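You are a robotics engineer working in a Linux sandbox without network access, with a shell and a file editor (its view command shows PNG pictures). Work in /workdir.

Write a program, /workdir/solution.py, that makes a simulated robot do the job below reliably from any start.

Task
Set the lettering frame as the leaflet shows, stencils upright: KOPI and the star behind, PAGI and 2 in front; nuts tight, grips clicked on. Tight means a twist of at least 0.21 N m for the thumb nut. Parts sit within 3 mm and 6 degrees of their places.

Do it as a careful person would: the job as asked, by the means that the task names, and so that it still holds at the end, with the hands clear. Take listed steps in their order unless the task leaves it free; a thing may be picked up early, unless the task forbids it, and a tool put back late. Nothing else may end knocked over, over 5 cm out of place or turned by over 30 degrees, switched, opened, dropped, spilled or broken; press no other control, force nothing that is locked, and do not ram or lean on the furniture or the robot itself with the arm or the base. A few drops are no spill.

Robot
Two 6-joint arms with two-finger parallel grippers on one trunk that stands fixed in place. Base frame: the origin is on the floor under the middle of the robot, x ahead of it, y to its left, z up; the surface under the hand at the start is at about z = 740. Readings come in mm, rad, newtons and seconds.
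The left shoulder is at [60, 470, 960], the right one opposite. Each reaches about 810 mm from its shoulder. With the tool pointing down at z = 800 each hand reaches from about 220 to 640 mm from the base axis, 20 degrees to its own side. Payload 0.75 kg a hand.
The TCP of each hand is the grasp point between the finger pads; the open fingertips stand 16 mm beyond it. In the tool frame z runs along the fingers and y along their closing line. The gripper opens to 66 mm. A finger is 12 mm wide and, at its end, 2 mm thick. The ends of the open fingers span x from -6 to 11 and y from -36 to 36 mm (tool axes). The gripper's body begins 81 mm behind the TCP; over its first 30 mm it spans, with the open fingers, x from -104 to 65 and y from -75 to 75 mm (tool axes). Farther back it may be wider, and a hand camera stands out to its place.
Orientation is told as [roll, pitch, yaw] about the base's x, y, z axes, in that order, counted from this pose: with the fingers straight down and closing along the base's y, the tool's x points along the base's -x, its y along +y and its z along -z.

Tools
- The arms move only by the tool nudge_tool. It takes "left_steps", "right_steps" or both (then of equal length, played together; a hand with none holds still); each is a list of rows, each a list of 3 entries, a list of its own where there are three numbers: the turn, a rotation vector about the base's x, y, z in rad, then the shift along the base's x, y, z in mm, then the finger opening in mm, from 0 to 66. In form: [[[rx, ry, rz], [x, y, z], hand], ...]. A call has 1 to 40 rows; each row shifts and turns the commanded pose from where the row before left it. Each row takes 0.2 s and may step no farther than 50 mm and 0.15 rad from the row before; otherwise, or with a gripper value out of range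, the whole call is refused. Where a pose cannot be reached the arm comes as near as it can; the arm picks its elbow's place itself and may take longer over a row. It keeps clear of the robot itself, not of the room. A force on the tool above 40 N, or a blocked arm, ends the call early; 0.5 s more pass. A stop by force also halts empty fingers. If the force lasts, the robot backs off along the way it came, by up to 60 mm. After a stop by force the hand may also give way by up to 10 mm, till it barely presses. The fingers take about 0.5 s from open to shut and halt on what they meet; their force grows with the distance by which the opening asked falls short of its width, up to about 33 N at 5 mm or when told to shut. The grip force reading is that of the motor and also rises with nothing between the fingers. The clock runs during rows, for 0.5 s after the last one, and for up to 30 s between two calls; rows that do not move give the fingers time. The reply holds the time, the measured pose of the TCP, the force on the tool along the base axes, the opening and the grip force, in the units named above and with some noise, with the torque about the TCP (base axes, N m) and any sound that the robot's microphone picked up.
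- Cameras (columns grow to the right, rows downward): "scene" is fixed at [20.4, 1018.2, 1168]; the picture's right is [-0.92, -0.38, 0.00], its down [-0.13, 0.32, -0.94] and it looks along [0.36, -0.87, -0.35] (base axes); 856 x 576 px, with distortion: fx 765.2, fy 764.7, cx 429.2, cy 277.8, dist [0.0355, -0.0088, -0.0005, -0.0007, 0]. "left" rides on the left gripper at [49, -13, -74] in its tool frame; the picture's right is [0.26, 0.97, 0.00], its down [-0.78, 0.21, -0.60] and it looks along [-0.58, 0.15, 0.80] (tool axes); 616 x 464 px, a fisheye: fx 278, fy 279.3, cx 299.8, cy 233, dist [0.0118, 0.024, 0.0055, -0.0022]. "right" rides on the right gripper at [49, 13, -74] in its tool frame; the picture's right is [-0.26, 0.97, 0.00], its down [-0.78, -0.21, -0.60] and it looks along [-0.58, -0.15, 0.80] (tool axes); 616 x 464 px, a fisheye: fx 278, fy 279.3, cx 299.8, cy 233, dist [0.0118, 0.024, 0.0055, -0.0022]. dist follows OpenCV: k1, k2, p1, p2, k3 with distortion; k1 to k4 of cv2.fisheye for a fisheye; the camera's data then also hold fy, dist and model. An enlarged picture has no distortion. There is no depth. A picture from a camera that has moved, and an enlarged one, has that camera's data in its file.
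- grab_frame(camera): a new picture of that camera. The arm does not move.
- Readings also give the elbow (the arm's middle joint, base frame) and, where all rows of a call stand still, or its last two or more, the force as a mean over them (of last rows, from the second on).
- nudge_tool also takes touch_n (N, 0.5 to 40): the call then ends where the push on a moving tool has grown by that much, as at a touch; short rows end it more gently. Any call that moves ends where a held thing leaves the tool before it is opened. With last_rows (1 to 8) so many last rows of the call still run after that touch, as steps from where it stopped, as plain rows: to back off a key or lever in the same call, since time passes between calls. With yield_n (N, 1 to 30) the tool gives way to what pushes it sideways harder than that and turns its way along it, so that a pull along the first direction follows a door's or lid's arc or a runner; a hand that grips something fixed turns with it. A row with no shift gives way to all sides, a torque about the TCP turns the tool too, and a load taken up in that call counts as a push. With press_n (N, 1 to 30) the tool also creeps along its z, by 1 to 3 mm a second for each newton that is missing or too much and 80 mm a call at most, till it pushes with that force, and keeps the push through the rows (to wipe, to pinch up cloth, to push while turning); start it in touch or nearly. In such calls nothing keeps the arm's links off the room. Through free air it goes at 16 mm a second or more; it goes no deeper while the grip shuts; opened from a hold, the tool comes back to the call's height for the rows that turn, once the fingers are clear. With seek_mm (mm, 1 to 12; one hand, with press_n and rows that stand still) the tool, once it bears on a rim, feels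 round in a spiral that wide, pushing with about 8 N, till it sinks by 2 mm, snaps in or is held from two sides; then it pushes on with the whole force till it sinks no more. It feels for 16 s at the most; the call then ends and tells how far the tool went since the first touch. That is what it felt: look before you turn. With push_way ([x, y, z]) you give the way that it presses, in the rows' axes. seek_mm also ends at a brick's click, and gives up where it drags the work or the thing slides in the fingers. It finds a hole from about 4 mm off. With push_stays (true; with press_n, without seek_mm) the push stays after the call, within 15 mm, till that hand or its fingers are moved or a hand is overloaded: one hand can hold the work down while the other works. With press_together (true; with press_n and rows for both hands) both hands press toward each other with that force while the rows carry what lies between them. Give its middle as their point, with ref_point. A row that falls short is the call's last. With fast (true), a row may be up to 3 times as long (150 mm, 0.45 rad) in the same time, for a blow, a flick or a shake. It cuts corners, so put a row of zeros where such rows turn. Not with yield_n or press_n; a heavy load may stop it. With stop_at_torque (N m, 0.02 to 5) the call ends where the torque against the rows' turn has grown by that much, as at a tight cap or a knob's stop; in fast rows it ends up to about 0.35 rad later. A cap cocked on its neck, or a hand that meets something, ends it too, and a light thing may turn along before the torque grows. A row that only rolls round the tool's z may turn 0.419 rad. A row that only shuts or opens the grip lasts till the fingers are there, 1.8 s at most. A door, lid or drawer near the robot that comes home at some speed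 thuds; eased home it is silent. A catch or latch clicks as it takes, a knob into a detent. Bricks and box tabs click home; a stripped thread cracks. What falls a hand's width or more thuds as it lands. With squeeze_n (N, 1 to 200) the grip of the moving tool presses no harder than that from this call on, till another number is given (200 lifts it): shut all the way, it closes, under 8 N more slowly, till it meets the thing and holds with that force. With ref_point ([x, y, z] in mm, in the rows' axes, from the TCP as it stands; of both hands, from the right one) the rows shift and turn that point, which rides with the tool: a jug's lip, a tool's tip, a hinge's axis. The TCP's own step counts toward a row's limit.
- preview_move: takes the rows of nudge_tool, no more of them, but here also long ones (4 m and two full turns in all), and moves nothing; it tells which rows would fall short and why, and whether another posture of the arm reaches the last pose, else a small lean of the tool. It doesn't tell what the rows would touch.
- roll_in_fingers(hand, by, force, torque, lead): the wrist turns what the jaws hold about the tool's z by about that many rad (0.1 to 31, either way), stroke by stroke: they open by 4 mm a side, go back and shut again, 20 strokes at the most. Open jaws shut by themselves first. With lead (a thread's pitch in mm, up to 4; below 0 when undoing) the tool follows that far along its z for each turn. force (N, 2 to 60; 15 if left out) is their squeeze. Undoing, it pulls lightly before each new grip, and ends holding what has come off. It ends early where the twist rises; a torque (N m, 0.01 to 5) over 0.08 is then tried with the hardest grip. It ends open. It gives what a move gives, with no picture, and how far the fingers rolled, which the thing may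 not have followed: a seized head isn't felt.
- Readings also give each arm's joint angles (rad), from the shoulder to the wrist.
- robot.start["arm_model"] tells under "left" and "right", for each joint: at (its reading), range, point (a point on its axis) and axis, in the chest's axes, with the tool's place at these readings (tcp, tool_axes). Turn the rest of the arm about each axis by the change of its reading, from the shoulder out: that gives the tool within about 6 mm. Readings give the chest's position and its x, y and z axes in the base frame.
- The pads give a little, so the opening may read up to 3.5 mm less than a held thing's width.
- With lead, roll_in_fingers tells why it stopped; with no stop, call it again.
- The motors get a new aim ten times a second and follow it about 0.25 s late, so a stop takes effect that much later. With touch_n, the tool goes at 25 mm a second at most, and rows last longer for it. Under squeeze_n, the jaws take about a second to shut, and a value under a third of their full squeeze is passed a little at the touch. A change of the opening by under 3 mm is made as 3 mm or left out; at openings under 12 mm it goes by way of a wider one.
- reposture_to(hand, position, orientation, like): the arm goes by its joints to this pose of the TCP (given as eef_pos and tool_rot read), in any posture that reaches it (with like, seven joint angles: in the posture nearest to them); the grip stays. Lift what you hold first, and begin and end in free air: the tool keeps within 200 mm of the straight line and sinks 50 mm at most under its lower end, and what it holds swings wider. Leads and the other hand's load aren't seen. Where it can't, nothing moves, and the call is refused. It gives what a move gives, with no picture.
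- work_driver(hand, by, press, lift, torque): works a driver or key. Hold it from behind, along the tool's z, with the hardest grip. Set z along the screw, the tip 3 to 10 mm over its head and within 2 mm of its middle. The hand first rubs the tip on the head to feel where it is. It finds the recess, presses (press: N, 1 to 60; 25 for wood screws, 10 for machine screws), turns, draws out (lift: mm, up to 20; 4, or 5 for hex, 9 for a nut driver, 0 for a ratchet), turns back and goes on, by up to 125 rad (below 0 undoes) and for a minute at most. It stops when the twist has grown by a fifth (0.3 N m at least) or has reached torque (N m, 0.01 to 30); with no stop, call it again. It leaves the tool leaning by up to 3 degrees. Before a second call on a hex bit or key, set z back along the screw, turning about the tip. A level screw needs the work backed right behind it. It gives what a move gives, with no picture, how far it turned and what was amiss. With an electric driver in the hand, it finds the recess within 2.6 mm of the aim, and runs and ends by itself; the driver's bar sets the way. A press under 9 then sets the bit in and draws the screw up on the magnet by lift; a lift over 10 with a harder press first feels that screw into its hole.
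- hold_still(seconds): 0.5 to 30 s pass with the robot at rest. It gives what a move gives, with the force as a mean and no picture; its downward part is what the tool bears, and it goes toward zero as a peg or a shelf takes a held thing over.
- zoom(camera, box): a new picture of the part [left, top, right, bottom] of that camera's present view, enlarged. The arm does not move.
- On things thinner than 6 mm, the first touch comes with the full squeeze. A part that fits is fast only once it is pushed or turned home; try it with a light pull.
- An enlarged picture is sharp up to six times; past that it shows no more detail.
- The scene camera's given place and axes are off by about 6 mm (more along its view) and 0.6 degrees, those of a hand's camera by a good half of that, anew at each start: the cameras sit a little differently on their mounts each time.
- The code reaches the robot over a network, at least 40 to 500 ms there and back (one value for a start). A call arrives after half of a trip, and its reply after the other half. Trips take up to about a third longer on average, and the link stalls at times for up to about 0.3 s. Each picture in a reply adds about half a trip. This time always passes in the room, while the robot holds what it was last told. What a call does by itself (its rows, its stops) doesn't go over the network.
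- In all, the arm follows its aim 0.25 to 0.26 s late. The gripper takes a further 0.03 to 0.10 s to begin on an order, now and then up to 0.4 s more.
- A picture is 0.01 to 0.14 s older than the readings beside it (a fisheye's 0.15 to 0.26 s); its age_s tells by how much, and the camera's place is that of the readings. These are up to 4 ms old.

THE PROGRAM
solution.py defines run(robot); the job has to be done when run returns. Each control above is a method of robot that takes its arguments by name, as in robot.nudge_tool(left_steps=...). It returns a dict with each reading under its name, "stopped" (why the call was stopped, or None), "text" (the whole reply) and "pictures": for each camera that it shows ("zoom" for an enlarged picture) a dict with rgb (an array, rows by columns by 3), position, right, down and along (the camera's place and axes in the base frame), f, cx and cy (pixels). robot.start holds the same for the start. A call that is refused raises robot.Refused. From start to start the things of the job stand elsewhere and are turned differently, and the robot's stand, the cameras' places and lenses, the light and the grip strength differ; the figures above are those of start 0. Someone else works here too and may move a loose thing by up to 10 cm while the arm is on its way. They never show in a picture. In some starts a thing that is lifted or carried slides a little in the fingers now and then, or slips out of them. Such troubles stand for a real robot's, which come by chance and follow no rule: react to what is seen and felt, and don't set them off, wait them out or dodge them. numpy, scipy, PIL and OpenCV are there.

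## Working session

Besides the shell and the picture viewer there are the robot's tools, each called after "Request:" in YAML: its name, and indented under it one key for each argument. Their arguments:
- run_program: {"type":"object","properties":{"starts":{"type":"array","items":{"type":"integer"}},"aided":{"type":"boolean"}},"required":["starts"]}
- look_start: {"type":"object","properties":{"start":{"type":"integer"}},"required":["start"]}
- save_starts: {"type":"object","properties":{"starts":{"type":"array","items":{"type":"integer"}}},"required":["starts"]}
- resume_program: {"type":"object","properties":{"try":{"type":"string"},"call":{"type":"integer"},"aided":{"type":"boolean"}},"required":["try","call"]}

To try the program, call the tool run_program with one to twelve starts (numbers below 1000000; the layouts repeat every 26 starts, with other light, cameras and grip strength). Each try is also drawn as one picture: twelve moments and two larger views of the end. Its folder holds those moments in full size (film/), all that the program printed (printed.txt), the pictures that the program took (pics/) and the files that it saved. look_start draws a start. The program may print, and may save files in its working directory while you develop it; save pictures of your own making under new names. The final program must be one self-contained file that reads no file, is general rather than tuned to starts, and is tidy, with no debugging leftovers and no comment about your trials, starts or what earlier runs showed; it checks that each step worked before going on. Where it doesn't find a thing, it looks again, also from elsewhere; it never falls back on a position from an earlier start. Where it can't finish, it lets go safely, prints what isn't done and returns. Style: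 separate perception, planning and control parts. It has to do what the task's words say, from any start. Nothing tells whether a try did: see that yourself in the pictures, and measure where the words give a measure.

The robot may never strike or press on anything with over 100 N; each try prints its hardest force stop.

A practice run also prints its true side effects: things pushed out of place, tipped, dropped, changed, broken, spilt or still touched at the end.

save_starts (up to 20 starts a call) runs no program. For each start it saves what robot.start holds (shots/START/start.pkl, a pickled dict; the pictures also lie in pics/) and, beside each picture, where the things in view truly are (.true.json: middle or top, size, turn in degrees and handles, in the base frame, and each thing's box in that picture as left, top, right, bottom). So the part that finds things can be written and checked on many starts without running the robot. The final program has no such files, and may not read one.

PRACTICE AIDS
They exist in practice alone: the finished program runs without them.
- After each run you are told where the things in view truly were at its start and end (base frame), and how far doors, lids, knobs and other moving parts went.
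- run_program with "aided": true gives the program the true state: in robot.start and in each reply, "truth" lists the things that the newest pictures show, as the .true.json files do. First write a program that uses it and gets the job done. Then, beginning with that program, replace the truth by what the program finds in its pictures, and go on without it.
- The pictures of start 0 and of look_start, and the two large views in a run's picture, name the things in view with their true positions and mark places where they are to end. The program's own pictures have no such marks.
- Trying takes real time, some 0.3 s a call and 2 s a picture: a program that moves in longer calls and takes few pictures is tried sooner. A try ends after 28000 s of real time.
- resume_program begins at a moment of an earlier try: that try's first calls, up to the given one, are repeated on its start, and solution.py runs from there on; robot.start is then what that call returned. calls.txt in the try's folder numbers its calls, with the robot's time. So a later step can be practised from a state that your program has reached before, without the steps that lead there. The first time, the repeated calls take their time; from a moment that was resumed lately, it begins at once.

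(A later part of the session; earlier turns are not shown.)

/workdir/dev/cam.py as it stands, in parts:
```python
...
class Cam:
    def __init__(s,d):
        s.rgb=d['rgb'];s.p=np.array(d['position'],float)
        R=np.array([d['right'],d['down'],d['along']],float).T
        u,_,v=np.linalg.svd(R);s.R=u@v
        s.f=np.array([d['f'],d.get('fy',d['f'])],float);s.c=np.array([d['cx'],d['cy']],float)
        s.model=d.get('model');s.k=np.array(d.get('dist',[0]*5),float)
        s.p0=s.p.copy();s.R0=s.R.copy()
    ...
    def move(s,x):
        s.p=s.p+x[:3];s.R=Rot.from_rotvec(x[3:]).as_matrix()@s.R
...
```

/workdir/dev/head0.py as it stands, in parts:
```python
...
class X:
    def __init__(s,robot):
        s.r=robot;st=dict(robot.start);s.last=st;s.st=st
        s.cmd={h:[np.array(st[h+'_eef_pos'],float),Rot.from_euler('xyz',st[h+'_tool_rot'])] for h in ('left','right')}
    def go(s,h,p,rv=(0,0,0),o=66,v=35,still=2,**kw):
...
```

View /workdir/dev/a.png

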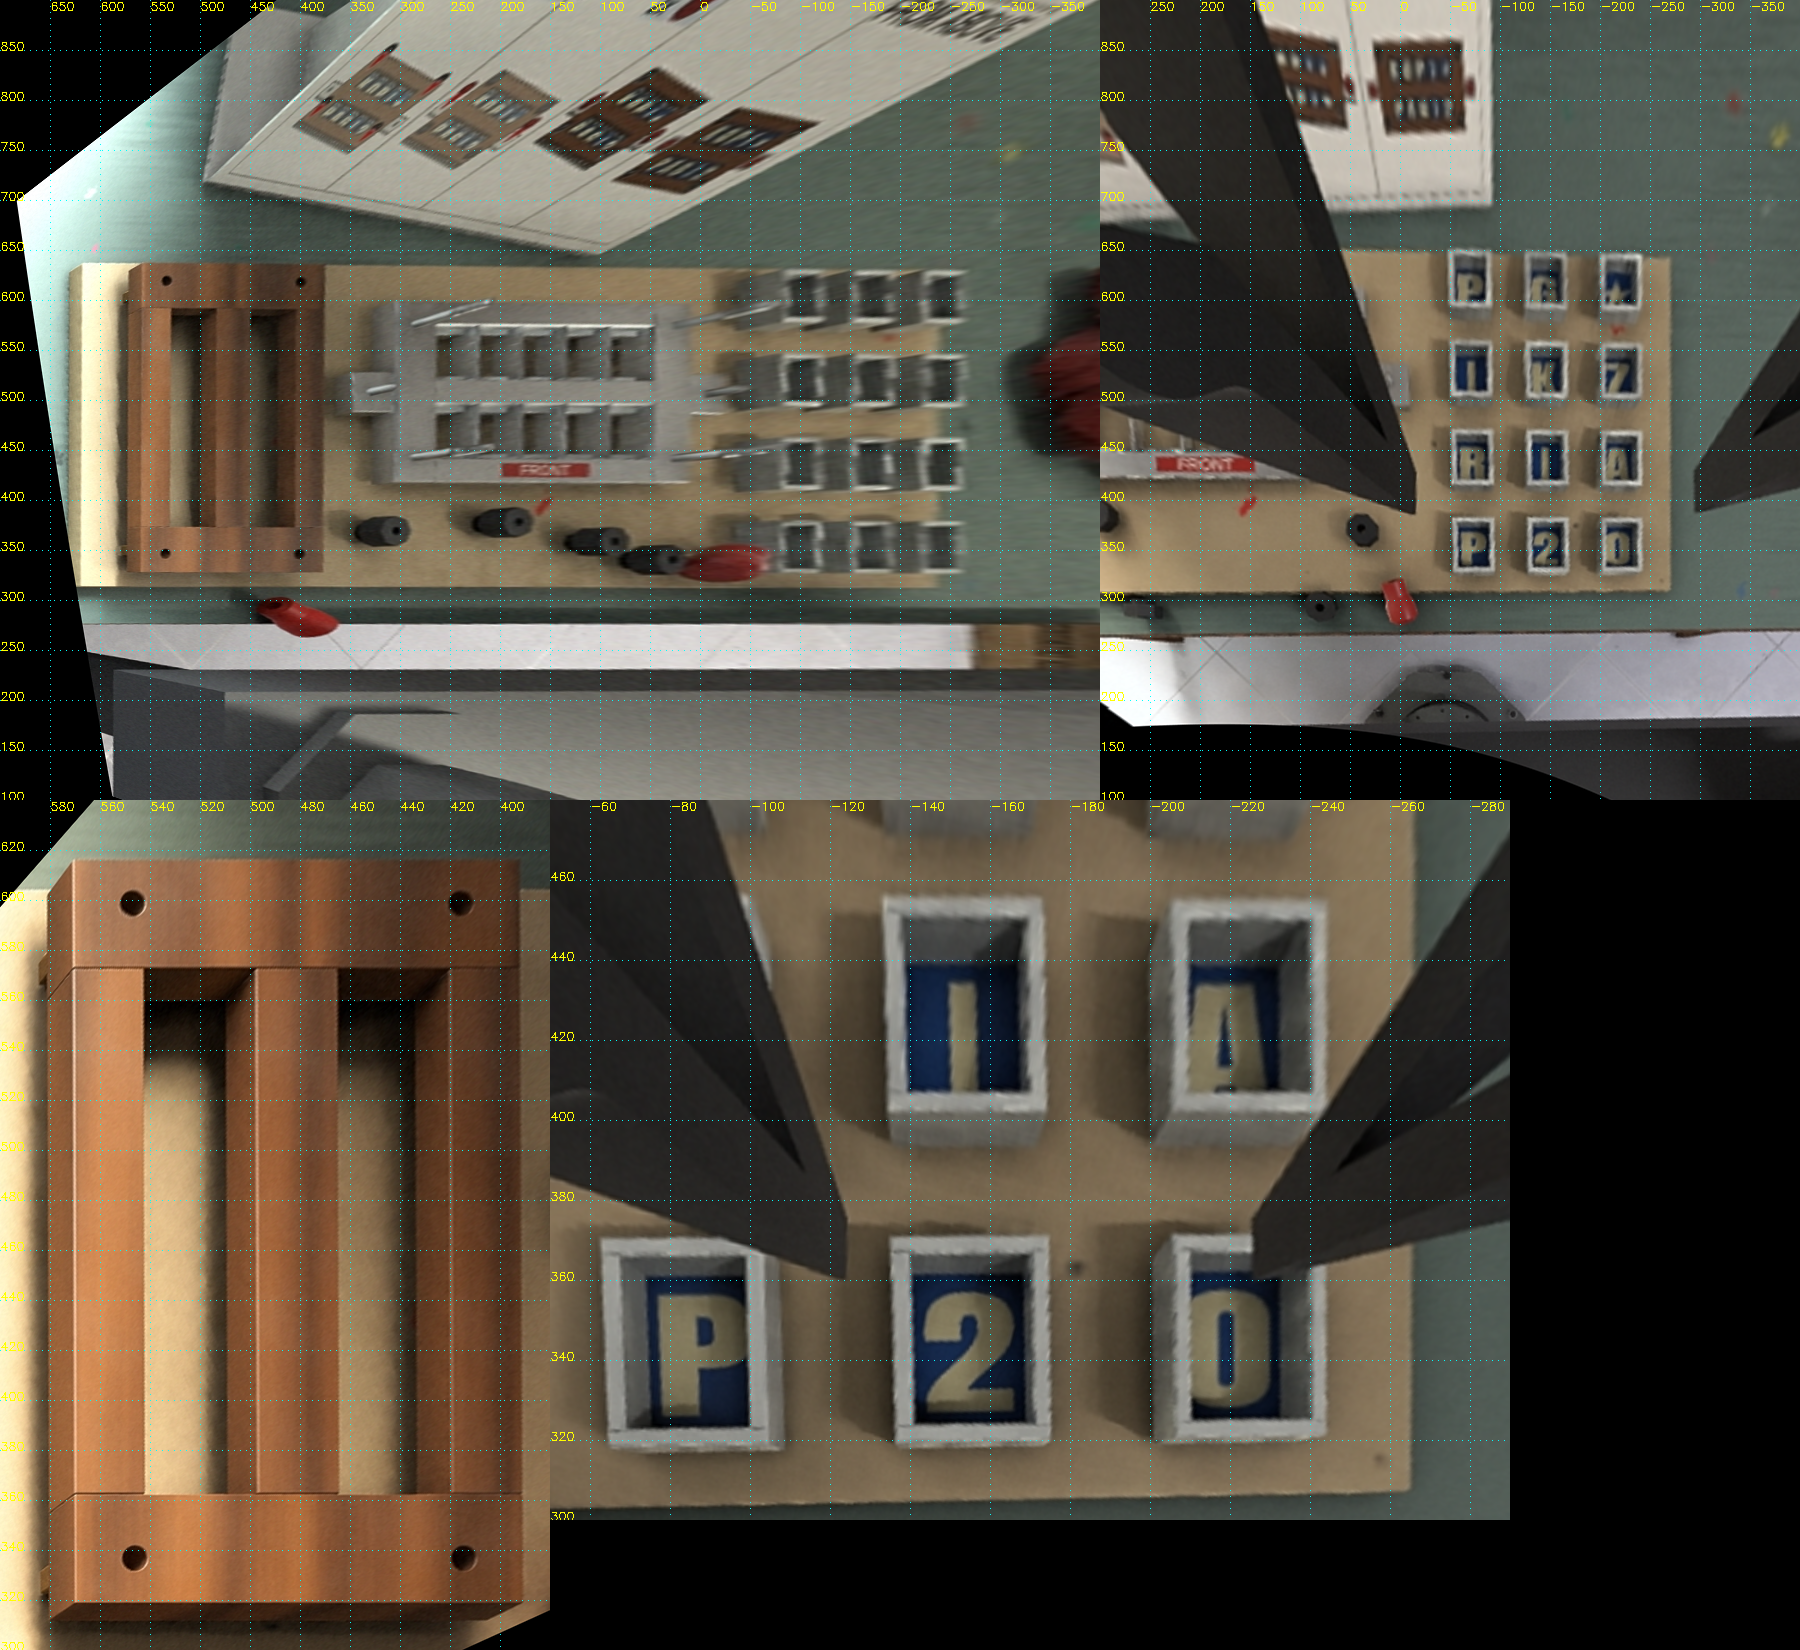

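```bash
cd /workdir; mkdir -p src; cat > src/a_geometry.py <<'E'
"""Sets the lettering frame: ten stencils, the clamp plate, four thumb nuts, two lifting grips.

The file has five parts: geometry, part models, perception, planning, control and, last, the job.
Lengths are in mm, angles in rad; poses are 4 x 4 matrices in the robot's base frame.
"""
import itertools

import cv2
import numpy as np
from scipy import ndimage
from scipy.spatial import ConvexHull
from scipy.spatial.transform import Rotation

# =====================================================================================
# Geometry
# =====================================================================================

X, Y, Z = np.eye(3)
DEG = np.pi / 180


def unit(v):
    v = np.asarray(v, float)
    return v / (np.linalg.norm(v, axis=-1, keepdims=True) + 1e-12)


def norm(v):
    return float(np.linalg.norm(v))


def wrap(angle, period=2 * np.pi):
    return (angle + period / 2) % period - period / 2


def turn(vector):
    """Rotation matrix of a rotation vector."""
    return cv2.Rodrigues(np.asarray(vector, float).copy())[0]


def turn_vector(matrix):
    return Rotation.from_matrix(matrix).as_rotvec()


def pose(position=(0, 0, 0), rotation=None):
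    T = np.eye(4)
    T[:3, 3] = position
    if rotation is not None:
        T[:3, :3] = rotation
    return T


def flat_pose(x, y, z, yaw=0.0):
    return pose((x, y, z), turn(Z * yaw))


def inverse(T):
    return pose(-T[:3, :3].T @ T[:3, 3], T[:3, :3].T)


def apply(T, points):
    return np.asarray(points, float) @ T[:3, :3].T + T[:3, 3]


def moved(T, step):
    """T shifted by step[:3] and turned about its own origin by step[3:], both along base axes."""
    step = np.asarray(step, float)
    return pose(T[:3, 3] + step[:3], turn(step[3:]) @ T[:3, :3] if len(step) > 3 else T[:3, :3])


def gap(A, B):
    """The step that takes pose B to pose A."""
    return np.r_[A[:3, 3] - B[:3, 3], turn_vector(A[:3, :3] @ B[:3, :3].T)]


def swung(T, centre, vector):
    """T turned about a point."""
    R = turn(vector)
    return pose(centre + R @ (T[:3, 3] - centre), R @ T[:3, :3])


def yaw_of(T):
    return float(np.arctan2(T[1, 0] - T[0, 1], T[0, 0] + T[1, 1]))


def tilt_of(T):
    return float(np.arccos(np.clip(T[2, 2], -1, 1)))


def heading(angle):
    return np.array([np.cos(angle), np.sin(angle), 0.0])


def spread(shift, angle):
    """Information matrix of a pose whose shift and turn have these standard deviations."""
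    return np.diag(1 / np.r_[np.ones(3) * shift, np.ones(3) * angle] ** 2)


class Solid:
    """A convex polyhedron with one paint on top and another on its steep faces."""

    def __init__(self, points, paint, side=None):
        hull = ConvexHull(np.asarray(points, float))
        _, first, face_of = np.unique(np.round(hull.equations, 4) + 0.0, axis=0,
                                      return_index=True, return_inverse=True)
        face_of = face_of.ravel()
        self.planes = hull.equations[first]
        self.corners = hull.points[hull.vertices]
        self.paints = np.where(self.planes[:, 2] > 0.5, paint, paint if side is None else side)
        self.edges = []
        for i, (triangle, neighbours) in enumerate(zip(hull.simplices, hull.neighbors)):
            for k, j in enumerate(neighbours):
                if i < j and face_of[i] != face_of[j]:
                    a, b = hull.points[np.delete(triangle, k)]
                    self.edges.append((a, b, face_of[i], face_of[j]))


class Shape:
    """Convex solids in one frame, with points strewn along their edges."""

    def __init__(self, solids, spacing=3.0):
        self.solids = solids
        self.corners = np.vstack([s.corners for s in solids])
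        self.middle = (self.corners.min(0) + self.corners.max(0)) / 2
        self.radius = np.linalg.norm(self.corners - self.middle, axis=1).max()
        rows = []
        for s in solids:
            for a, b, f, g in s.edges:
                length = norm(b - a)
                if length < 1.9:
                    continue
                count = max(1, int(round(length / (spacing if length < 320 else 3 * spacing))))
                for t in (np.arange(count) + 0.5) / count:
                    rows.append(np.r_[a + t * (b - a), (b - a) / length, s.planes[f, :3],
                                      s.planes[g, :3], s.paints[f], s.paints[g]])
        rows = np.array(rows)
        self.points, self.tangents = rows[:, 0:3], rows[:, 3:6]
        self.normals = rows[:, 6:12].reshape(-1, 2, 3)
        self.paints = rows[:, 12:].astype(int)

    def cast(self, origin, rays):
        """Distance and paint of the first face that each ray meets (shape axes)."""
        depth, paint = np.full(len(rays), np.inf), np.zeros(len(rays), int)
        for s in self.solids:
            middle = (s.corners.min(0) + s.corners.max(0)) / 2 - origin
            radius2 = ((s.corners - origin - middle) ** 2).sum(1).max()
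            near = np.flatnonzero(middle @ middle - np.maximum(rays @ middle, 0) ** 2 <= radius2)
            if not len(near):
                continue
            slope = rays[near] @ s.planes[:, :3].T
            slope[slope == 0] = 1e-9
            t = -(s.planes[:, :3] @ origin + s.planes[:, 3]) / slope
            entry = np.where(slope < 0, t, -np.inf)
            face = entry.argmax(1)
            first = entry[np.arange(len(near)), face]
            hit = (first < np.where(slope > 0, t, np.inf).min(1)) & (first > 0) & (first < depth[near])
            depth[near[hit]], paint[near[hit]] = first[hit], s.paints[face[hit]]
        return depth, paint


def box(xs, ys, zs, paint, side=None, bevel=0.0):
    """A cuboid; the bevel takes off its upper edges."""
    (x0, x1), (y0, y1), (z0, z1) = sorted(xs), sorted(ys), sorted(zs)
    bx, by = np.ones(2) * bevel
    points = list(itertools.product((x0, x1), (y0, y1), (z0, z1 - max(bx, by))))
    points += list(itertools.product((x0 + bx, x1 - bx), (y0 + by, y1 - by), (z1,)))
    return Solid(np.unique(points, axis=0), paint, side)


def lathe(profile, paint, side=None, centre=(0, 0), facets=16):
    """A faceted solid of revolution about z; the profile lists (radius to the corners, height)."""
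    angles = (np.arange(facets) + 0.5) * 2 * np.pi / facets
    return Solid([(centre[0] + r * np.cos(a), centre[1] + r * np.sin(a), z)
                  for r, z in profile for a in angles], paint, side)


class Body:
    """A shape at a pose."""

    def __init__(self, shape, T, name=""):
        self.shape, self.T, self.name = shape, T, name

    @property
    def at(self):
        return self.T[:3, 3]


def cast(bodies, origin, rays):
    """Distance, paint and body index of what each ray meets first."""
    depth = np.full(len(rays), np.inf)
    paint, owner = np.zeros(len(rays), int), np.full(len(rays), -1)
    for index, body in enumerate(bodies):
        middle = apply(body.T, body.shape.middle) - origin
        near = np.flatnonzero(middle @ middle - np.maximum(rays @ middle, 0) ** 2 <= body.shape.radius ** 2)
        if len(near):
            d, p = body.shape.cast(apply(inverse(body.T), origin), rays[near] @ body.T[:3, :3])
            closer = d < depth[near]
            chosen = near[closer]
            depth[chosen], paint[chosen], owner[chosen] = d[closer], p[closer], index
    return depth, paint, owner
E
cat > src/b_models.py <<'E'


# =====================================================================================
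# Part models
# =====================================================================================

UNKNOWN, BOARD, TABLE, METAL, GREY, GREY_SIDE, BLUE, WOOD, RED, BLACK, FINGER = range(11)
# How each paint looks under white light: log brightness, log red / blue, log red / green.
LOOKS = np.array([[np.nan] * 3, [4.8, 0.55, 0.18], [4.4, -0.12, -0.18], [4.8, 0, 0], [5.1, 0, 0],
                  [4.7, 0.05, 0.02], [3.6, -1.0, -0.55], [4.6, 1.1, 0.5], [4.3, 1.4, 1.3],
                  [3.6, 0, 0], [3.5, 0, 0]])

TABLE_Z, BOARD_Z = 740.0, 752.0
FRAME_TOP, LEDGE, EAR_TOP = 12.0, 4.0, 9.0            # above the board
STUD_X, STUD_Y, STUD_TOP = 66.0, 132.0, 43.0
PIN_Y, PIN_TOP = 172.0, 21.0
ROW_X, PITCH = 38.0, 44.0
BOARD_X, BOARD_Y = (-190.0, 140.0), (-435.0, 455.0)   # in the frame's axes
TABLE_EDGE = -226.0


def frame_shape():
    """Origin under the frame's middle; x points from the FRONT label to the back row."""
    solids = []
    for s in (1, -1):
        solids += [box((-90, 90), (s * 108.5, s * 150), (0, FRAME_TOP), METAL, UNKNOWN, 1.5),
                   box((s * 64.5, s * 90), (-112, 112), (0, FRAME_TOP), METAL, UNKNOWN, 1.5),
                   box((-20, 20), (s * 149, s * 190), (0, EAR_TOP), METAL, UNKNOWN, 0.6),
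                   box((s * 60.5, s * 65), (-109, 109), (0, LEDGE), METAL, UNKNOWN),
                   lathe([(4, EAR_TOP), (4, PIN_TOP - 3), (2, PIN_TOP)], UNKNOWN, centre=(0, s * PIN_Y), facets=8)]
        solids += [lathe([(4.2, FRAME_TOP), (4.2, STUD_TOP)], UNKNOWN, centre=(t * STUD_X, s * STUD_Y), facets=8)
                   for t in (1, -1)]
        solids += [box((-66, 66), (s * y - 1.5, s * y + 1.5), (0, FRAME_TOP), METAL, UNKNOWN, (0, 1.4))
                   for y in (PITCH / 2, PITCH * 1.5)]
    solids += [box((-11.5, 11.5), (-112, 112), (0, FRAME_TOP), METAL, UNKNOWN, 1.5),
               box((-15.5, 15.5), (-109, 109), (0, LEDGE), METAL, UNKNOWN),
               box((-84, -70), (-45, 45), (FRAME_TOP, FRAME_TOP + 0.2), RED)]
    return Shape(solids, 5.0)


def bench_shape():
    """The board and the table under it, in the frame's axes."""
    return Shape([box(BOARD_X, BOARD_Y, (TABLE_Z - BOARD_Z, 0), BOARD),
                  box((TABLE_EDGE, 330), (-800, 700), (-40, TABLE_Z - BOARD_Z), TABLE, UNKNOWN)], 4.0)


def stencil_shape():
    """Origin at the middle; x points to the top of the letter."""
    solids = [box((-22.5, 22.5), (-16.5, 16.5), (-8, -6), BLUE)]
    for s in (1, -1):
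        solids += [box((s * 22, s * 26), (-20, 20), (-8, 8), GREY, GREY_SIDE),
                   box((-26, 26), (s * 16, s * 20), (-8, 8), GREY, GREY_SIDE)]
    return Shape(solids, 4.0)


def plate_shape():
    """Origin at the middle; the axes are the frame's when the plate is on."""
    solids = [box((-16, 16), (-107, 107), (-5, 5), WOOD)]
    for s in (1, -1):
        solids += [box((-90, 90), (s * 106, s * 150), (-5, 5), WOOD),
                   box((s * 60, s * 90), (-107, 107), (-5, 5), WOOD)]
    return Shape(solids, 5.0)


NUT_CORNER = 15 / np.cos(np.pi / 8)


def nut_shape():
    """Origin at the middle, hub down; flats face x and y."""
    return Shape([lathe([(NUT_CORNER, -3.5), (NUT_CORNER, 8)], BLACK, facets=8),
                  lathe([(9.1, -8), (9.1, -3)], BLACK)], 2.5)


def knob_shape():
    """A lifting grip: origin at the middle, socket down."""
    return Shape([lathe([(11, -20), (11, -7.5)], RED),
                  lathe([(11, -8), (14, 4), (14, 15), (10, 20)], RED)], 3.0)


def finger_shape(s):
    """The finger on the tool's side s of y; its pad lies in the plane y = 0."""
    def layer(z, xs, thickness):
        return [(x, s * y, z) for x in xs for y in (0, thickness)]
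    return Shape([Solid(layer(16, (0, 10.5), 1.5) + layer(-24, (-22, 13), 17), FINGER),
                  Solid(layer(-24, (-22, 13), 17) + layer(-38, (-32, 22), 23) + layer(-50, (-32, 22), 25)
                        + layer(-75, (-28, 16), 25), FINGER)], 2.0)


FRAME, BENCH, STENCIL, PLATE, NUT, KNOB = (frame_shape(), bench_shape(), stencil_shape(), plate_shape(),
                                           nut_shape(), knob_shape())
FINGERS = {s: finger_shape(s) for s in (1, -1)}
PALM = Shape([box((-45, 30), (-80, 80), (-110, -72), FINGER)], 20.0)


def hand_bodies(tool, opening):
    return [Body(FINGERS[s], tool @ pose((0, s * opening / 2, 0)), "finger") for s in (1, -1)] + [
        Body(PALM, tool, "palm")]
E
cat > src/c_track.py <<'E'


# =====================================================================================
# Perception: pictures and model fitting
# =====================================================================================

LOOK_NOISE = np.array([0.5, 0.12, 0.09])


class View:
    """A picture with its camera's lens and pose (axes: right, down, along)."""

    def __init__(self, picture):
        self.rgb = np.ascontiguousarray(picture["rgb"])
        u, _, v = np.linalg.svd(np.array([picture[k] for k in ("right", "down", "along")], float).T)
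        self.told = pose(picture["position"], u @ v)
        self.T = self.told.copy()
        self.focal = np.array([picture["f"], picture.get("fy", picture["f"])], float)
        self.centre = np.array([picture["cx"], picture["cy"]], float)
        self.fisheye = picture.get("model") == "fisheye"
        self.k = np.array(picture.get("dist", np.zeros(4)), float)
        self.colour = self.rgb.astype(np.float32)
        red, green, blue = cv2.split(np.log(cv2.GaussianBlur(self.colour, (0, 0), 0.8) + 8))
        self.looks = cv2.merge([(red + green + blue) / 3, red - blue, red - green])
        self.hand = []

    @property
    def at(self):
        return self.T[:3, 3]

    def _bend(self, t2):
        k = self.k
        if self.fisheye:
            return 1 + t2 * (k[0] + t2 * (k[1] + t2 * (k[2] + t2 * k[3])))
        return 1 + t2 * (k[0] + t2 * k[1])

    def project(self, points):
        q = (np.asarray(points, float) - self.at) @ self.T[:3, :3]
        r = np.hypot(q[..., 0], q[..., 1]) + 1e-9
        t = np.arctan2(r, q[..., 2])
        t = np.minimum(t, 1.5) if self.fisheye else np.tan(np.minimum(t, 1.05))
        return q[..., :2] * (t * self._bend(t * t) / r)[..., None] * self.focal + self.centre

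    def rays(self, pixels):
        q = (np.asarray(pixels, float) - self.centre) / self.focal
        bent = np.linalg.norm(q, axis=-1) + 1e-9
        t = bent
        for _ in range(6):
            t = bent / self._bend(t * t)
        t = t if self.fisheye else np.arctan(t)
        return np.concatenate([q * (np.sin(t) / bent)[..., None], np.cos(t)[..., None]], -1) @ self.T[:3, :3].T

    def on_level(self, pixels, z):
        """Where the rays through these pixels meet the level z."""
        rays = self.rays(pixels)
        return self.at + rays * ((z - self.at[2]) / np.minimum(rays[..., 2], -1e-3))[..., None]

    def inside(self, pixels, margin=4):
        height, width = self.rgb.shape[:2]
        ok = ((pixels > margin) & (pixels < (width - 1 - margin, height - 1 - margin))).all(-1)
        if self.fisheye:
            ok &= np.linalg.norm(pixels - (width / 2, height / 2), axis=-1) < 0.49 * width - margin
        return ok

    @staticmethod
    def sample(image, pixels):
        flat = np.asarray(pixels, np.float32).reshape(-1, 2)
        count = len(flat)
        flat = np.resize(flat, (count // 1024 + 1, 1024, 2))
        values = cv2.remap(image, flat, None, cv2.INTER_LINEAR, borderMode=cv2.BORDER_REPLICATE)
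        return values.reshape((-1,) + image.shape[2:])[:count].reshape(np.shape(pixels)[:-1] + image.shape[2:])

    def visible(self, points, bodies, slack=1.5):
        """Whether the points are in the picture and nothing of the bodies or the hand hides them."""
        offsets = points - self.at
        depth = cast(list(bodies) + self.hand, self.at, unit(offsets))[0]
        return self.inside(self.project(points)) & (depth > np.linalg.norm(offsets, axis=1) - slack)


class Outline:
    """Points at which a body's paint should end against another paint in one view."""

    def __init__(self, view, body, scene, limit=500, behind=UNKNOWN, clear=3.0):
        self.view, self.body = view, body
        shape, R = body.shape, body.T[:3, :3]
        points = apply(body.T, shape.points)
        facing = np.einsum("ijk,ik->ij", shape.normals, unit(view.at - points) @ R)
        paint = np.where(facing[:, 0] > facing[:, 1], shape.paints[:, 0], shape.paints[:, 1])
        front = facing > 0
        crease = front.all(1) & (shape.paints.max(1) == GREY_SIDE) & (shape.paints.min(1) == GREY)
        keep = np.flatnonzero(((front[:, 0] != front[:, 1]) & (paint != UNKNOWN) | crease)
                              & view.inside(view.project(points)))
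        if len(keep) > 3 * limit:
            keep = keep[np.linspace(0, len(keep) - 1, 3 * limit).astype(int)]
        points, paint, crease = points[keep], np.where(crease, GREY, paint)[keep], crease[keep]
        tangents = shape.tangents[keep] @ R.T
        outward = np.where(crease[:, None], shape.normals[keep].sum(1) * (1, 1, 0), shape.normals[keep].sum(1)) @ R.T
        pixels = view.project(points)
        along = view.project(points + tangents * 0.2) - pixels
        normals = unit(along)[:, ::-1] * (1, -1)
        sign = np.sign(((view.project(points + outward * 0.2) - pixels) * normals).sum(1))
        normals *= sign[:, None]
        bodies = [body] + [b for b in list(scene) + view.hand if b is not body]
        probes = pixels + normals * np.array([-0.7, 1.2, clear])[:, None, None]
        depth, found, owner = (a.reshape(3, -1) for a in cast(bodies, view.at, view.rays(probes.reshape(-1, 2))))
        distance = np.linalg.norm(points - view.at, axis=1)
        found = np.where(owner < 0, behind, found)
        good = (owner[0] == 0) & (depth[0] > distance - 2.5) & (found[1] == found[2]) & (found[1] != paint)
        good &= (depth[1] > distance - 3) & (owner[1] == owner[2]) & (np.linalg.norm(along, axis=1) > 0.02)
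        good &= ~((owner[1] == 0) & (found[1] == GREY))
        step = (LOOKS[found[1]] - LOOKS[paint]) / LOOK_NOISE
        size = np.linalg.norm(step, axis=1)
        good &= np.nan_to_num(size) > 0.8
        good = np.flatnonzero(good)
        if len(good) > limit:
            good = good[np.linspace(0, len(good) - 1, limit).astype(int)]
        self.local = shape.points[keep][good]
        self.normals = normals[good]
        self.weights = (step[good] / size[good, None] / LOOK_NOISE).astype(np.float32)
        self.contrast = size[good]
        self.targets, self.found = pixels[good], np.zeros(len(good), bool)

    def __len__(self):
        return len(self.local)

    def pixels(self):
        return self.view.project(apply(self.body.T, self.local))

    def _profiles(self, image, pixels, offsets):
        across = self.normals[:, None, :] * offsets[None, :, None]
        along = self.normals[:, None, ::-1] * (1.3, -1.3)
        return sum(self.view.sample(image, pixels[:, None] + across + k * along) for k in (-1, 0, 1)) / 3

    def search(self, reach):
        """Finds the expected step of colour within so many pixels across each point."""
        if not len(self):
            return
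        pixels, rows = self.pixels(), np.arange(len(self))
        offsets = np.arange(-reach - 1.5, reach + 1.6, 0.5)
        values = np.einsum("ijk,ik->ij", self._profiles(self.view.looks, pixels, offsets), self.weights)
        steps = (values[:, 6:] - values[:, :-6]) / self.contrast[:, None]
        offsets = offsets[3:-3]
        sharp = values[:, 4:-2] - values[:, 2:-4]
        peak = np.zeros(steps.shape, bool)
        peak[:, 1:-1] = (sharp[:, 1:-1] >= sharp[:, :-2]) & (sharp[:, 1:-1] > sharp[:, 2:])
        merit = np.where(peak, np.minimum(steps, 0.8) * (1 - 0.5 * (offsets / reach) ** 2), 0)
        best = merit.argmax(1)
        self.found = (merit[rows, best] > 0) & (steps[rows, best] > 0.2)
        self.targets = pixels + self.normals * offsets[best, None]
        # The edge lies where the colours of its two sides are mixed half and half.
        fine = np.arange(-2.0, 2.1, 0.5)
        colours = self._profiles(self.view.colour, self.targets, fine)
        first, change = colours[:, 0], colours[:, -1] - colours[:, 0]
        share = np.einsum("ijk,ik->ij", colours - first[:, None], change) / ((change ** 2).sum(1)[:, None] + 1e-6)
        area = (np.clip(share, 0, 1).sum(1) - 0.5) * 0.5
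        self.targets += self.normals * np.clip(2.0 - area, -1, 1)[:, None]

    def misses(self):
        return ((self.pixels() - self.targets) * self.normals).sum(1)

    def slopes(self):
        """The points and how their misses change as they move."""
        points = apply(self.body.T, self.local)
        shifted = self.view.project(points + 0.1 * np.eye(3)[:, None]) - self.view.project(points)
        return points, (shifted * self.normals).sum(2).T / 0.1

    def agreement(self, tolerance=1.3):
        """How many of the points have their edge."""
        return int((self.found & (np.abs(self.misses()) < tolerance)).sum()) if len(self) else 0


def fit(pairs, free, scene, reaches=(8, 4, 2.5), **outline_options):
    """Moves views and bodies till the outlines of the (view, body) pairs lie on the pictures' edges.

    free lists (thing, information matrix); each thing is drawn to the pose that it has on entry.
    Returns the outlines and the covariance of each free thing's pose.
    """
    priors = [thing.T.copy() for thing, _ in free]
    slot = {id(thing): slice(6 * i, 6 * i + 6) for i, (thing, _) in enumerate(free)}
    outlines = []
    for turn_number, reach in enumerate(reaches):
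        if turn_number == 0 or reaches[turn_number - 1] > 3:
            outlines = [Outline(view, body, scene, **outline_options) for view, body in pairs]
        for outline in outlines:
            outline.search(reach)
        for scale in np.geomspace(reach * 0.7, max(reach * 0.2, 0.6), 4):
            H, g = np.zeros((6 * len(free),) * 2), np.zeros(6 * len(free))
            for (thing, information), prior in zip(free, priors):
                s = slot[id(thing)]
                H[s, s] += information
                g[s] += information @ gap(thing.T, prior)
            for outline in filter(len, outlines):
                miss = outline.misses()
                points, slopes = outline.slopes()
                weight = outline.found / (1 + (miss / scale) ** 2) ** 2 / max(scale, 1.2) ** 2
                J = np.zeros((len(miss), len(g)))
                for thing, sign in ((outline.body, 1), (outline.view, -1)):
                    if id(thing) in slot:
                        J[:, slot[id(thing)]] = sign * np.c_[slopes, np.cross(points - thing.at, slopes)]
                H += J.T @ (J * weight[:, None])
                g += J.T @ (miss * weight)
            step = -np.linalg.solve(H, g)
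            for thing, _ in free:
                thing.T = moved(thing.T, step[slot[id(thing)]])
    covariance = np.linalg.inv(H)
    return outlines, [covariance[slot[id(thing)], slot[id(thing)]] for thing, _ in free]


def agreement(outlines, tolerance=1.3):
    """The share of outline points that have their edge, and their number."""
    count = sum(o.agreement(tolerance) for o in outlines)
    return count / max(sum(map(len, outlines)), 1), count


def edge_scores(outlines, pixel_sets, blur):
    """For each trial placing of the outlines' points, how much of the expected steps is there."""
    view = outlines[0].view
    looks = cv2.GaussianBlur(view.looks, (0, 0), blur / 2)
    normals = np.vstack([o.normals for o in outlines]) * blur
    weights = np.vstack([o.weights / o.contrast[:, None] for o in outlines])
    steps = view.sample(looks, pixel_sets + normals) - view.sample(looks, pixel_sets - normals)
    return (np.clip((steps * weights).sum(-1), -0.2, 0.7) * view.inside(pixel_sets)).mean(-1)


def aim_view(view, bodies, scene, angle, rolls=(0,)):
    """Coarse search for a view's orientation within this angle."""
    outlines = [o for o in (Outline(view, b, scene, 300 // len(bodies) + 40) for b in bodies) if len(o)]
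    if not outlines:
        return
    points = np.vstack([apply(o.body.T, o.local) for o in outlines]) - view.at
    blur = max(2.5, angle * view.focal[0] / 8)
    grid = np.arange(-angle, angle + 1e-6, blur / view.focal[0])
    trials = np.array(list(itertools.product(grid, grid, rolls))) @ view.T[:3, :3].T
    pixels = view.project(np.einsum("nj,tjk->tnk", points, Rotation.from_rotvec(trials).as_matrix()) + view.at)
    scores = edge_scores(outlines, pixels, blur) * (1 - 0.1 * (trials ** 2).sum(1) / angle ** 2)
    view.T = moved(view.T, np.r_[0, 0, 0, trials[scores.argmax()]])
E
cat > dev/lib.py <<'E'
import sys,glob,json,pickle,time
from PIL import Image
for f in sorted(glob.glob('/workdir/src/*.py')):
    exec(compile(open(f).read(),f,'exec'))
np.set_printoptions(precision=2,suppress=True,linewidth=170)
def load(path):
    d=json.load(open(path.replace('.png','.json')))
    d['rgb']=np.array(Image.open(path).convert('RGB'))
    return d
def save(im,f='/workdir/dev/a.png'): Image.fromarray(im).save(f)
def hcat(L):
    h=max(a.shape[0] for a in L);return np.hstack([np.pad(a,((0,h-a.shape[0]),(0,0),(0,0))) for a in L])
def vcat(L):
    w=max(a.shape[1] for a in L);return np.vstack([np.pad(a,((0,0),(0,w-a.shape[1]),(0,0))) for a in L])
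def tile(L,n): return vcat([hcat(L[i:i+n]) for i in range(0,len(L),n)])
def draw(view,outlines,k=2,crop=None,text=None,gam=1):
    im=cv2.resize(view.rgb,None,fx=k,fy=k,interpolation=cv2.INTER_CUBIC)
    if gam!=1: im=(255*(im/255.)**gam).astype(np.uint8)
    for o in outlines:
        if o.view is not view or not len(o): continue
        for p,f,m in zip(o.pixels(),o.found,o.misses()):
            q=(p+.5)*k-.5
            cv2.circle(im,(int(q[0]*16),int(q[1]*16)),16,(0,255,0) if f and abs(m)<1.3 else (255,0,255) if f else (255,255,0),-1,cv2.LINE_AA,4)
    if crop: im=np.ascontiguousarray(im[int(max(0,crop[1])*k):int(crop[3]*k),int(max(0,crop[0])*k):int(crop[2]*k)])
    if text: cv2.putText(im,text,(3,14),0,.5,(255,255,0))
    return im
def mount(h):
    s=1 if h=='right' else -1
    R=np.array([[-.26*s,.97,0],[-.78,-.21*s,-.6],[-.58,-.15*s,.8]]).T
    u,_,v=np.linalg.svd(R);return pose((49,13*s,-74),u@v)
DOWN0=np.diag([-1.,1,-1])
def toolpose(r,h): return pose(r[h+'_eef_pos'],Rotation.from_euler('xyz',r[h+'_tool_rot']).as_matrix()@DOWN0)
OFF={0:(0,0),1:(0,0),2:(-50,0),3:(0,50),4:(100,-100),5:(100,-50),6:(0,0),7:(50,-50),8:(0,-50),9:(0,-100),10:(0,50),11:(0,-100),12:(50,-50),13:(50,50),14:(50,-50),15:(0,0),16:(0,50),17:(0,-100),18:(0,0),19:(0,-100),20:(0,50),21:(0,0),22:(0,0),23:(0,0),24:(50,-50),25:(50,50)}
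E
cat > /tmp/a.py <<'E'
exec(open('dev/lib.py').read())
L=pickle.load(open('runs/004_start0/log.pkl','rb'))
F=flat_pose(496,165,752)
frame=Body(FRAME,F);bench=Body(BENCH,F);plate=Body(PLATE,flat_pose(471,485,765,np.pi/2))
st=[Body(STENCIL,flat_pose(x,y,760)) for x in (347,430,513,596) for y in (-90,-162,-234)]
scene=[frame,bench,plate]+st
ims=[]
for e in L:
    t=time.time()
    v=View(e['pic']);h=e['h'];tool=toolpose(e['read'],h)
    M=inverse(tool)@v.T
    v.hand=hand_bodies(tool,e['read'][h+'_opening'])
    T0=v.T.copy()
    def sync():
        for b,n in zip(v.hand,hand_bodies(v.T@inverse(M),e['read'][h+'_opening'])): b.T=n.T
    aim_view(v,scene,scene,6*DEG);sync()
    fit([(v,b) for b in scene],[(v,spread(8,4*DEG))],scene,(8,5));sync()
    o,c=fit([(v,b) for b in scene],[(v,spread(8,4*DEG))],scene,(4,2.5));sync()
    g=gap(v.T@inverse(M),tool)
    print(h,tool[:3,3],g[:3],g[3:]/DEG,agreement(o),np.sqrt(np.diag(c[0]))[:3],round(time.time()-t,2),M[:3,3])
    o+=[Outline(v,b,scene) for b in v.hand[:2]]
    ims.append(draw(v,o,1.5))
save(tile([ims[i] for i in (0,3,5,13)],2))
E
python3 /tmp/a.py
```

```text
left [427.  186.1 902. ] [-5.39  0.2   1.34] [-1.88 -1.52  0.27] (0.6142857142857143, 387) [0.65 0.44 0.36] 0.16 [ 47.76 -13.06 -72.61]
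left [427.  101.5 859.5] [ 1.91 -0.78  2.91] [-2.24 -0.25 -1.39] (0.4648148148148148, 251) [0.66 0.6  0.33] 0.17 [ 47.47 -13.   -72.75]
left [427.5 280.4 855.8] [-4.51  0.24 -1.24] [-1.13 -2.04  0.03] (0.5429292929292929, 215) [0.56 0.76 0.34] 0.1 [ 47.89 -13.11 -72.64]
left [496.5 187.4 849.2] [-5.23 -0.02 -0.67] [-1.32 -1.16 -0.21] (0.5946745562130178, 201) [0.9  0.32 0.37] 0.1 [ 47.92 -13.1  -72.71]
left [377.8 300.2 839.1] [-0.99  0.33 -1.47] [-1.22 -1.67 -0.96] (0.5212121212121212, 172) [0.42 0.7  0.51] 0.1 [ 47.6  -12.84 -72.4 ]
left [394.8 483.6 896.3] [ 2.4  -1.63  0.92] [ 1.57 -1.84 -0.27] (0.53, 159) [0.64 0.66 0.36] 0.09 [ 47.64 -12.86 -72.62]
left [328.3 483.5 862.7] [0.15 0.13 0.81] [ 1.08 -2.08 -0.46] (0.2733333333333333, 82) [0.52 2.23 0.75] 0.09 [ 47.73 -13.06 -72.67]
left [496.2 485.2 861.6] [ 3.02 -0.81  0.09] [ 1.33 -1.56 -0.03] (0.46, 115) [1.49 0.61 0.32] 0.08 [ 47.67 -13.24 -72.59]
left [424.7 302.3 892.2] [-7.12  2.77 -4.88] [-0.75 -2.93 -1.49] (0.6560364464692483, 288) [0.74 0.69 0.53] 0.09 [ 47.7  -13.12 -72.87]
left [428.2 187.  900.7] [-0.86 -0.59  1.57] [-1.35 -1.61 -0.39] (0.7163412127440905, 697) [0.99 0.4  0.43] 0.25 [ 47.75 -13.16 -72.52]
left [429.5 185.7 898.7] [-0.67  0.6   0.99] [-1.87 -1.36 -0.53] (0.6154721274175199, 541) [0.64 0.42 0.33] 0.16 [ 47.84 -13.2  -72.47]
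left [429.5 185.7 898.7] [-1.12  0.89  1.02] [-1.88 -1.47 -0.47] (0.4519906323185012, 386) [0.74 0.42 0.35] 0.15 [ 47.98 -13.3  -72.37]
right [ 394.8 -165.3  901. ] [ 2.41 -3.46  3.33] [-1.45  2.01 -1.02] (0.864045864045864, 1055) [0.31 0.57 0.24] 0.22 [ 48.77  11.95 -74.29]
right [ 348.1 -165.1  837.2] [ 3.02 -4.77  3.1 ] [-1.53  1.88 -1.13] (0.8402154398563735, 936) [0.19 0.34 0.2 ] 0.21 [ 49.16  11.78 -74.87]
right [ 476.5 -165.3  840. ] [ 1.95 -3.62  3.32] [-1.07  2.11 -0.98] (0.8374485596707819, 814) [0.23 0.35 0.15] 0.17 [ 48.83  11.88 -74.72]
```

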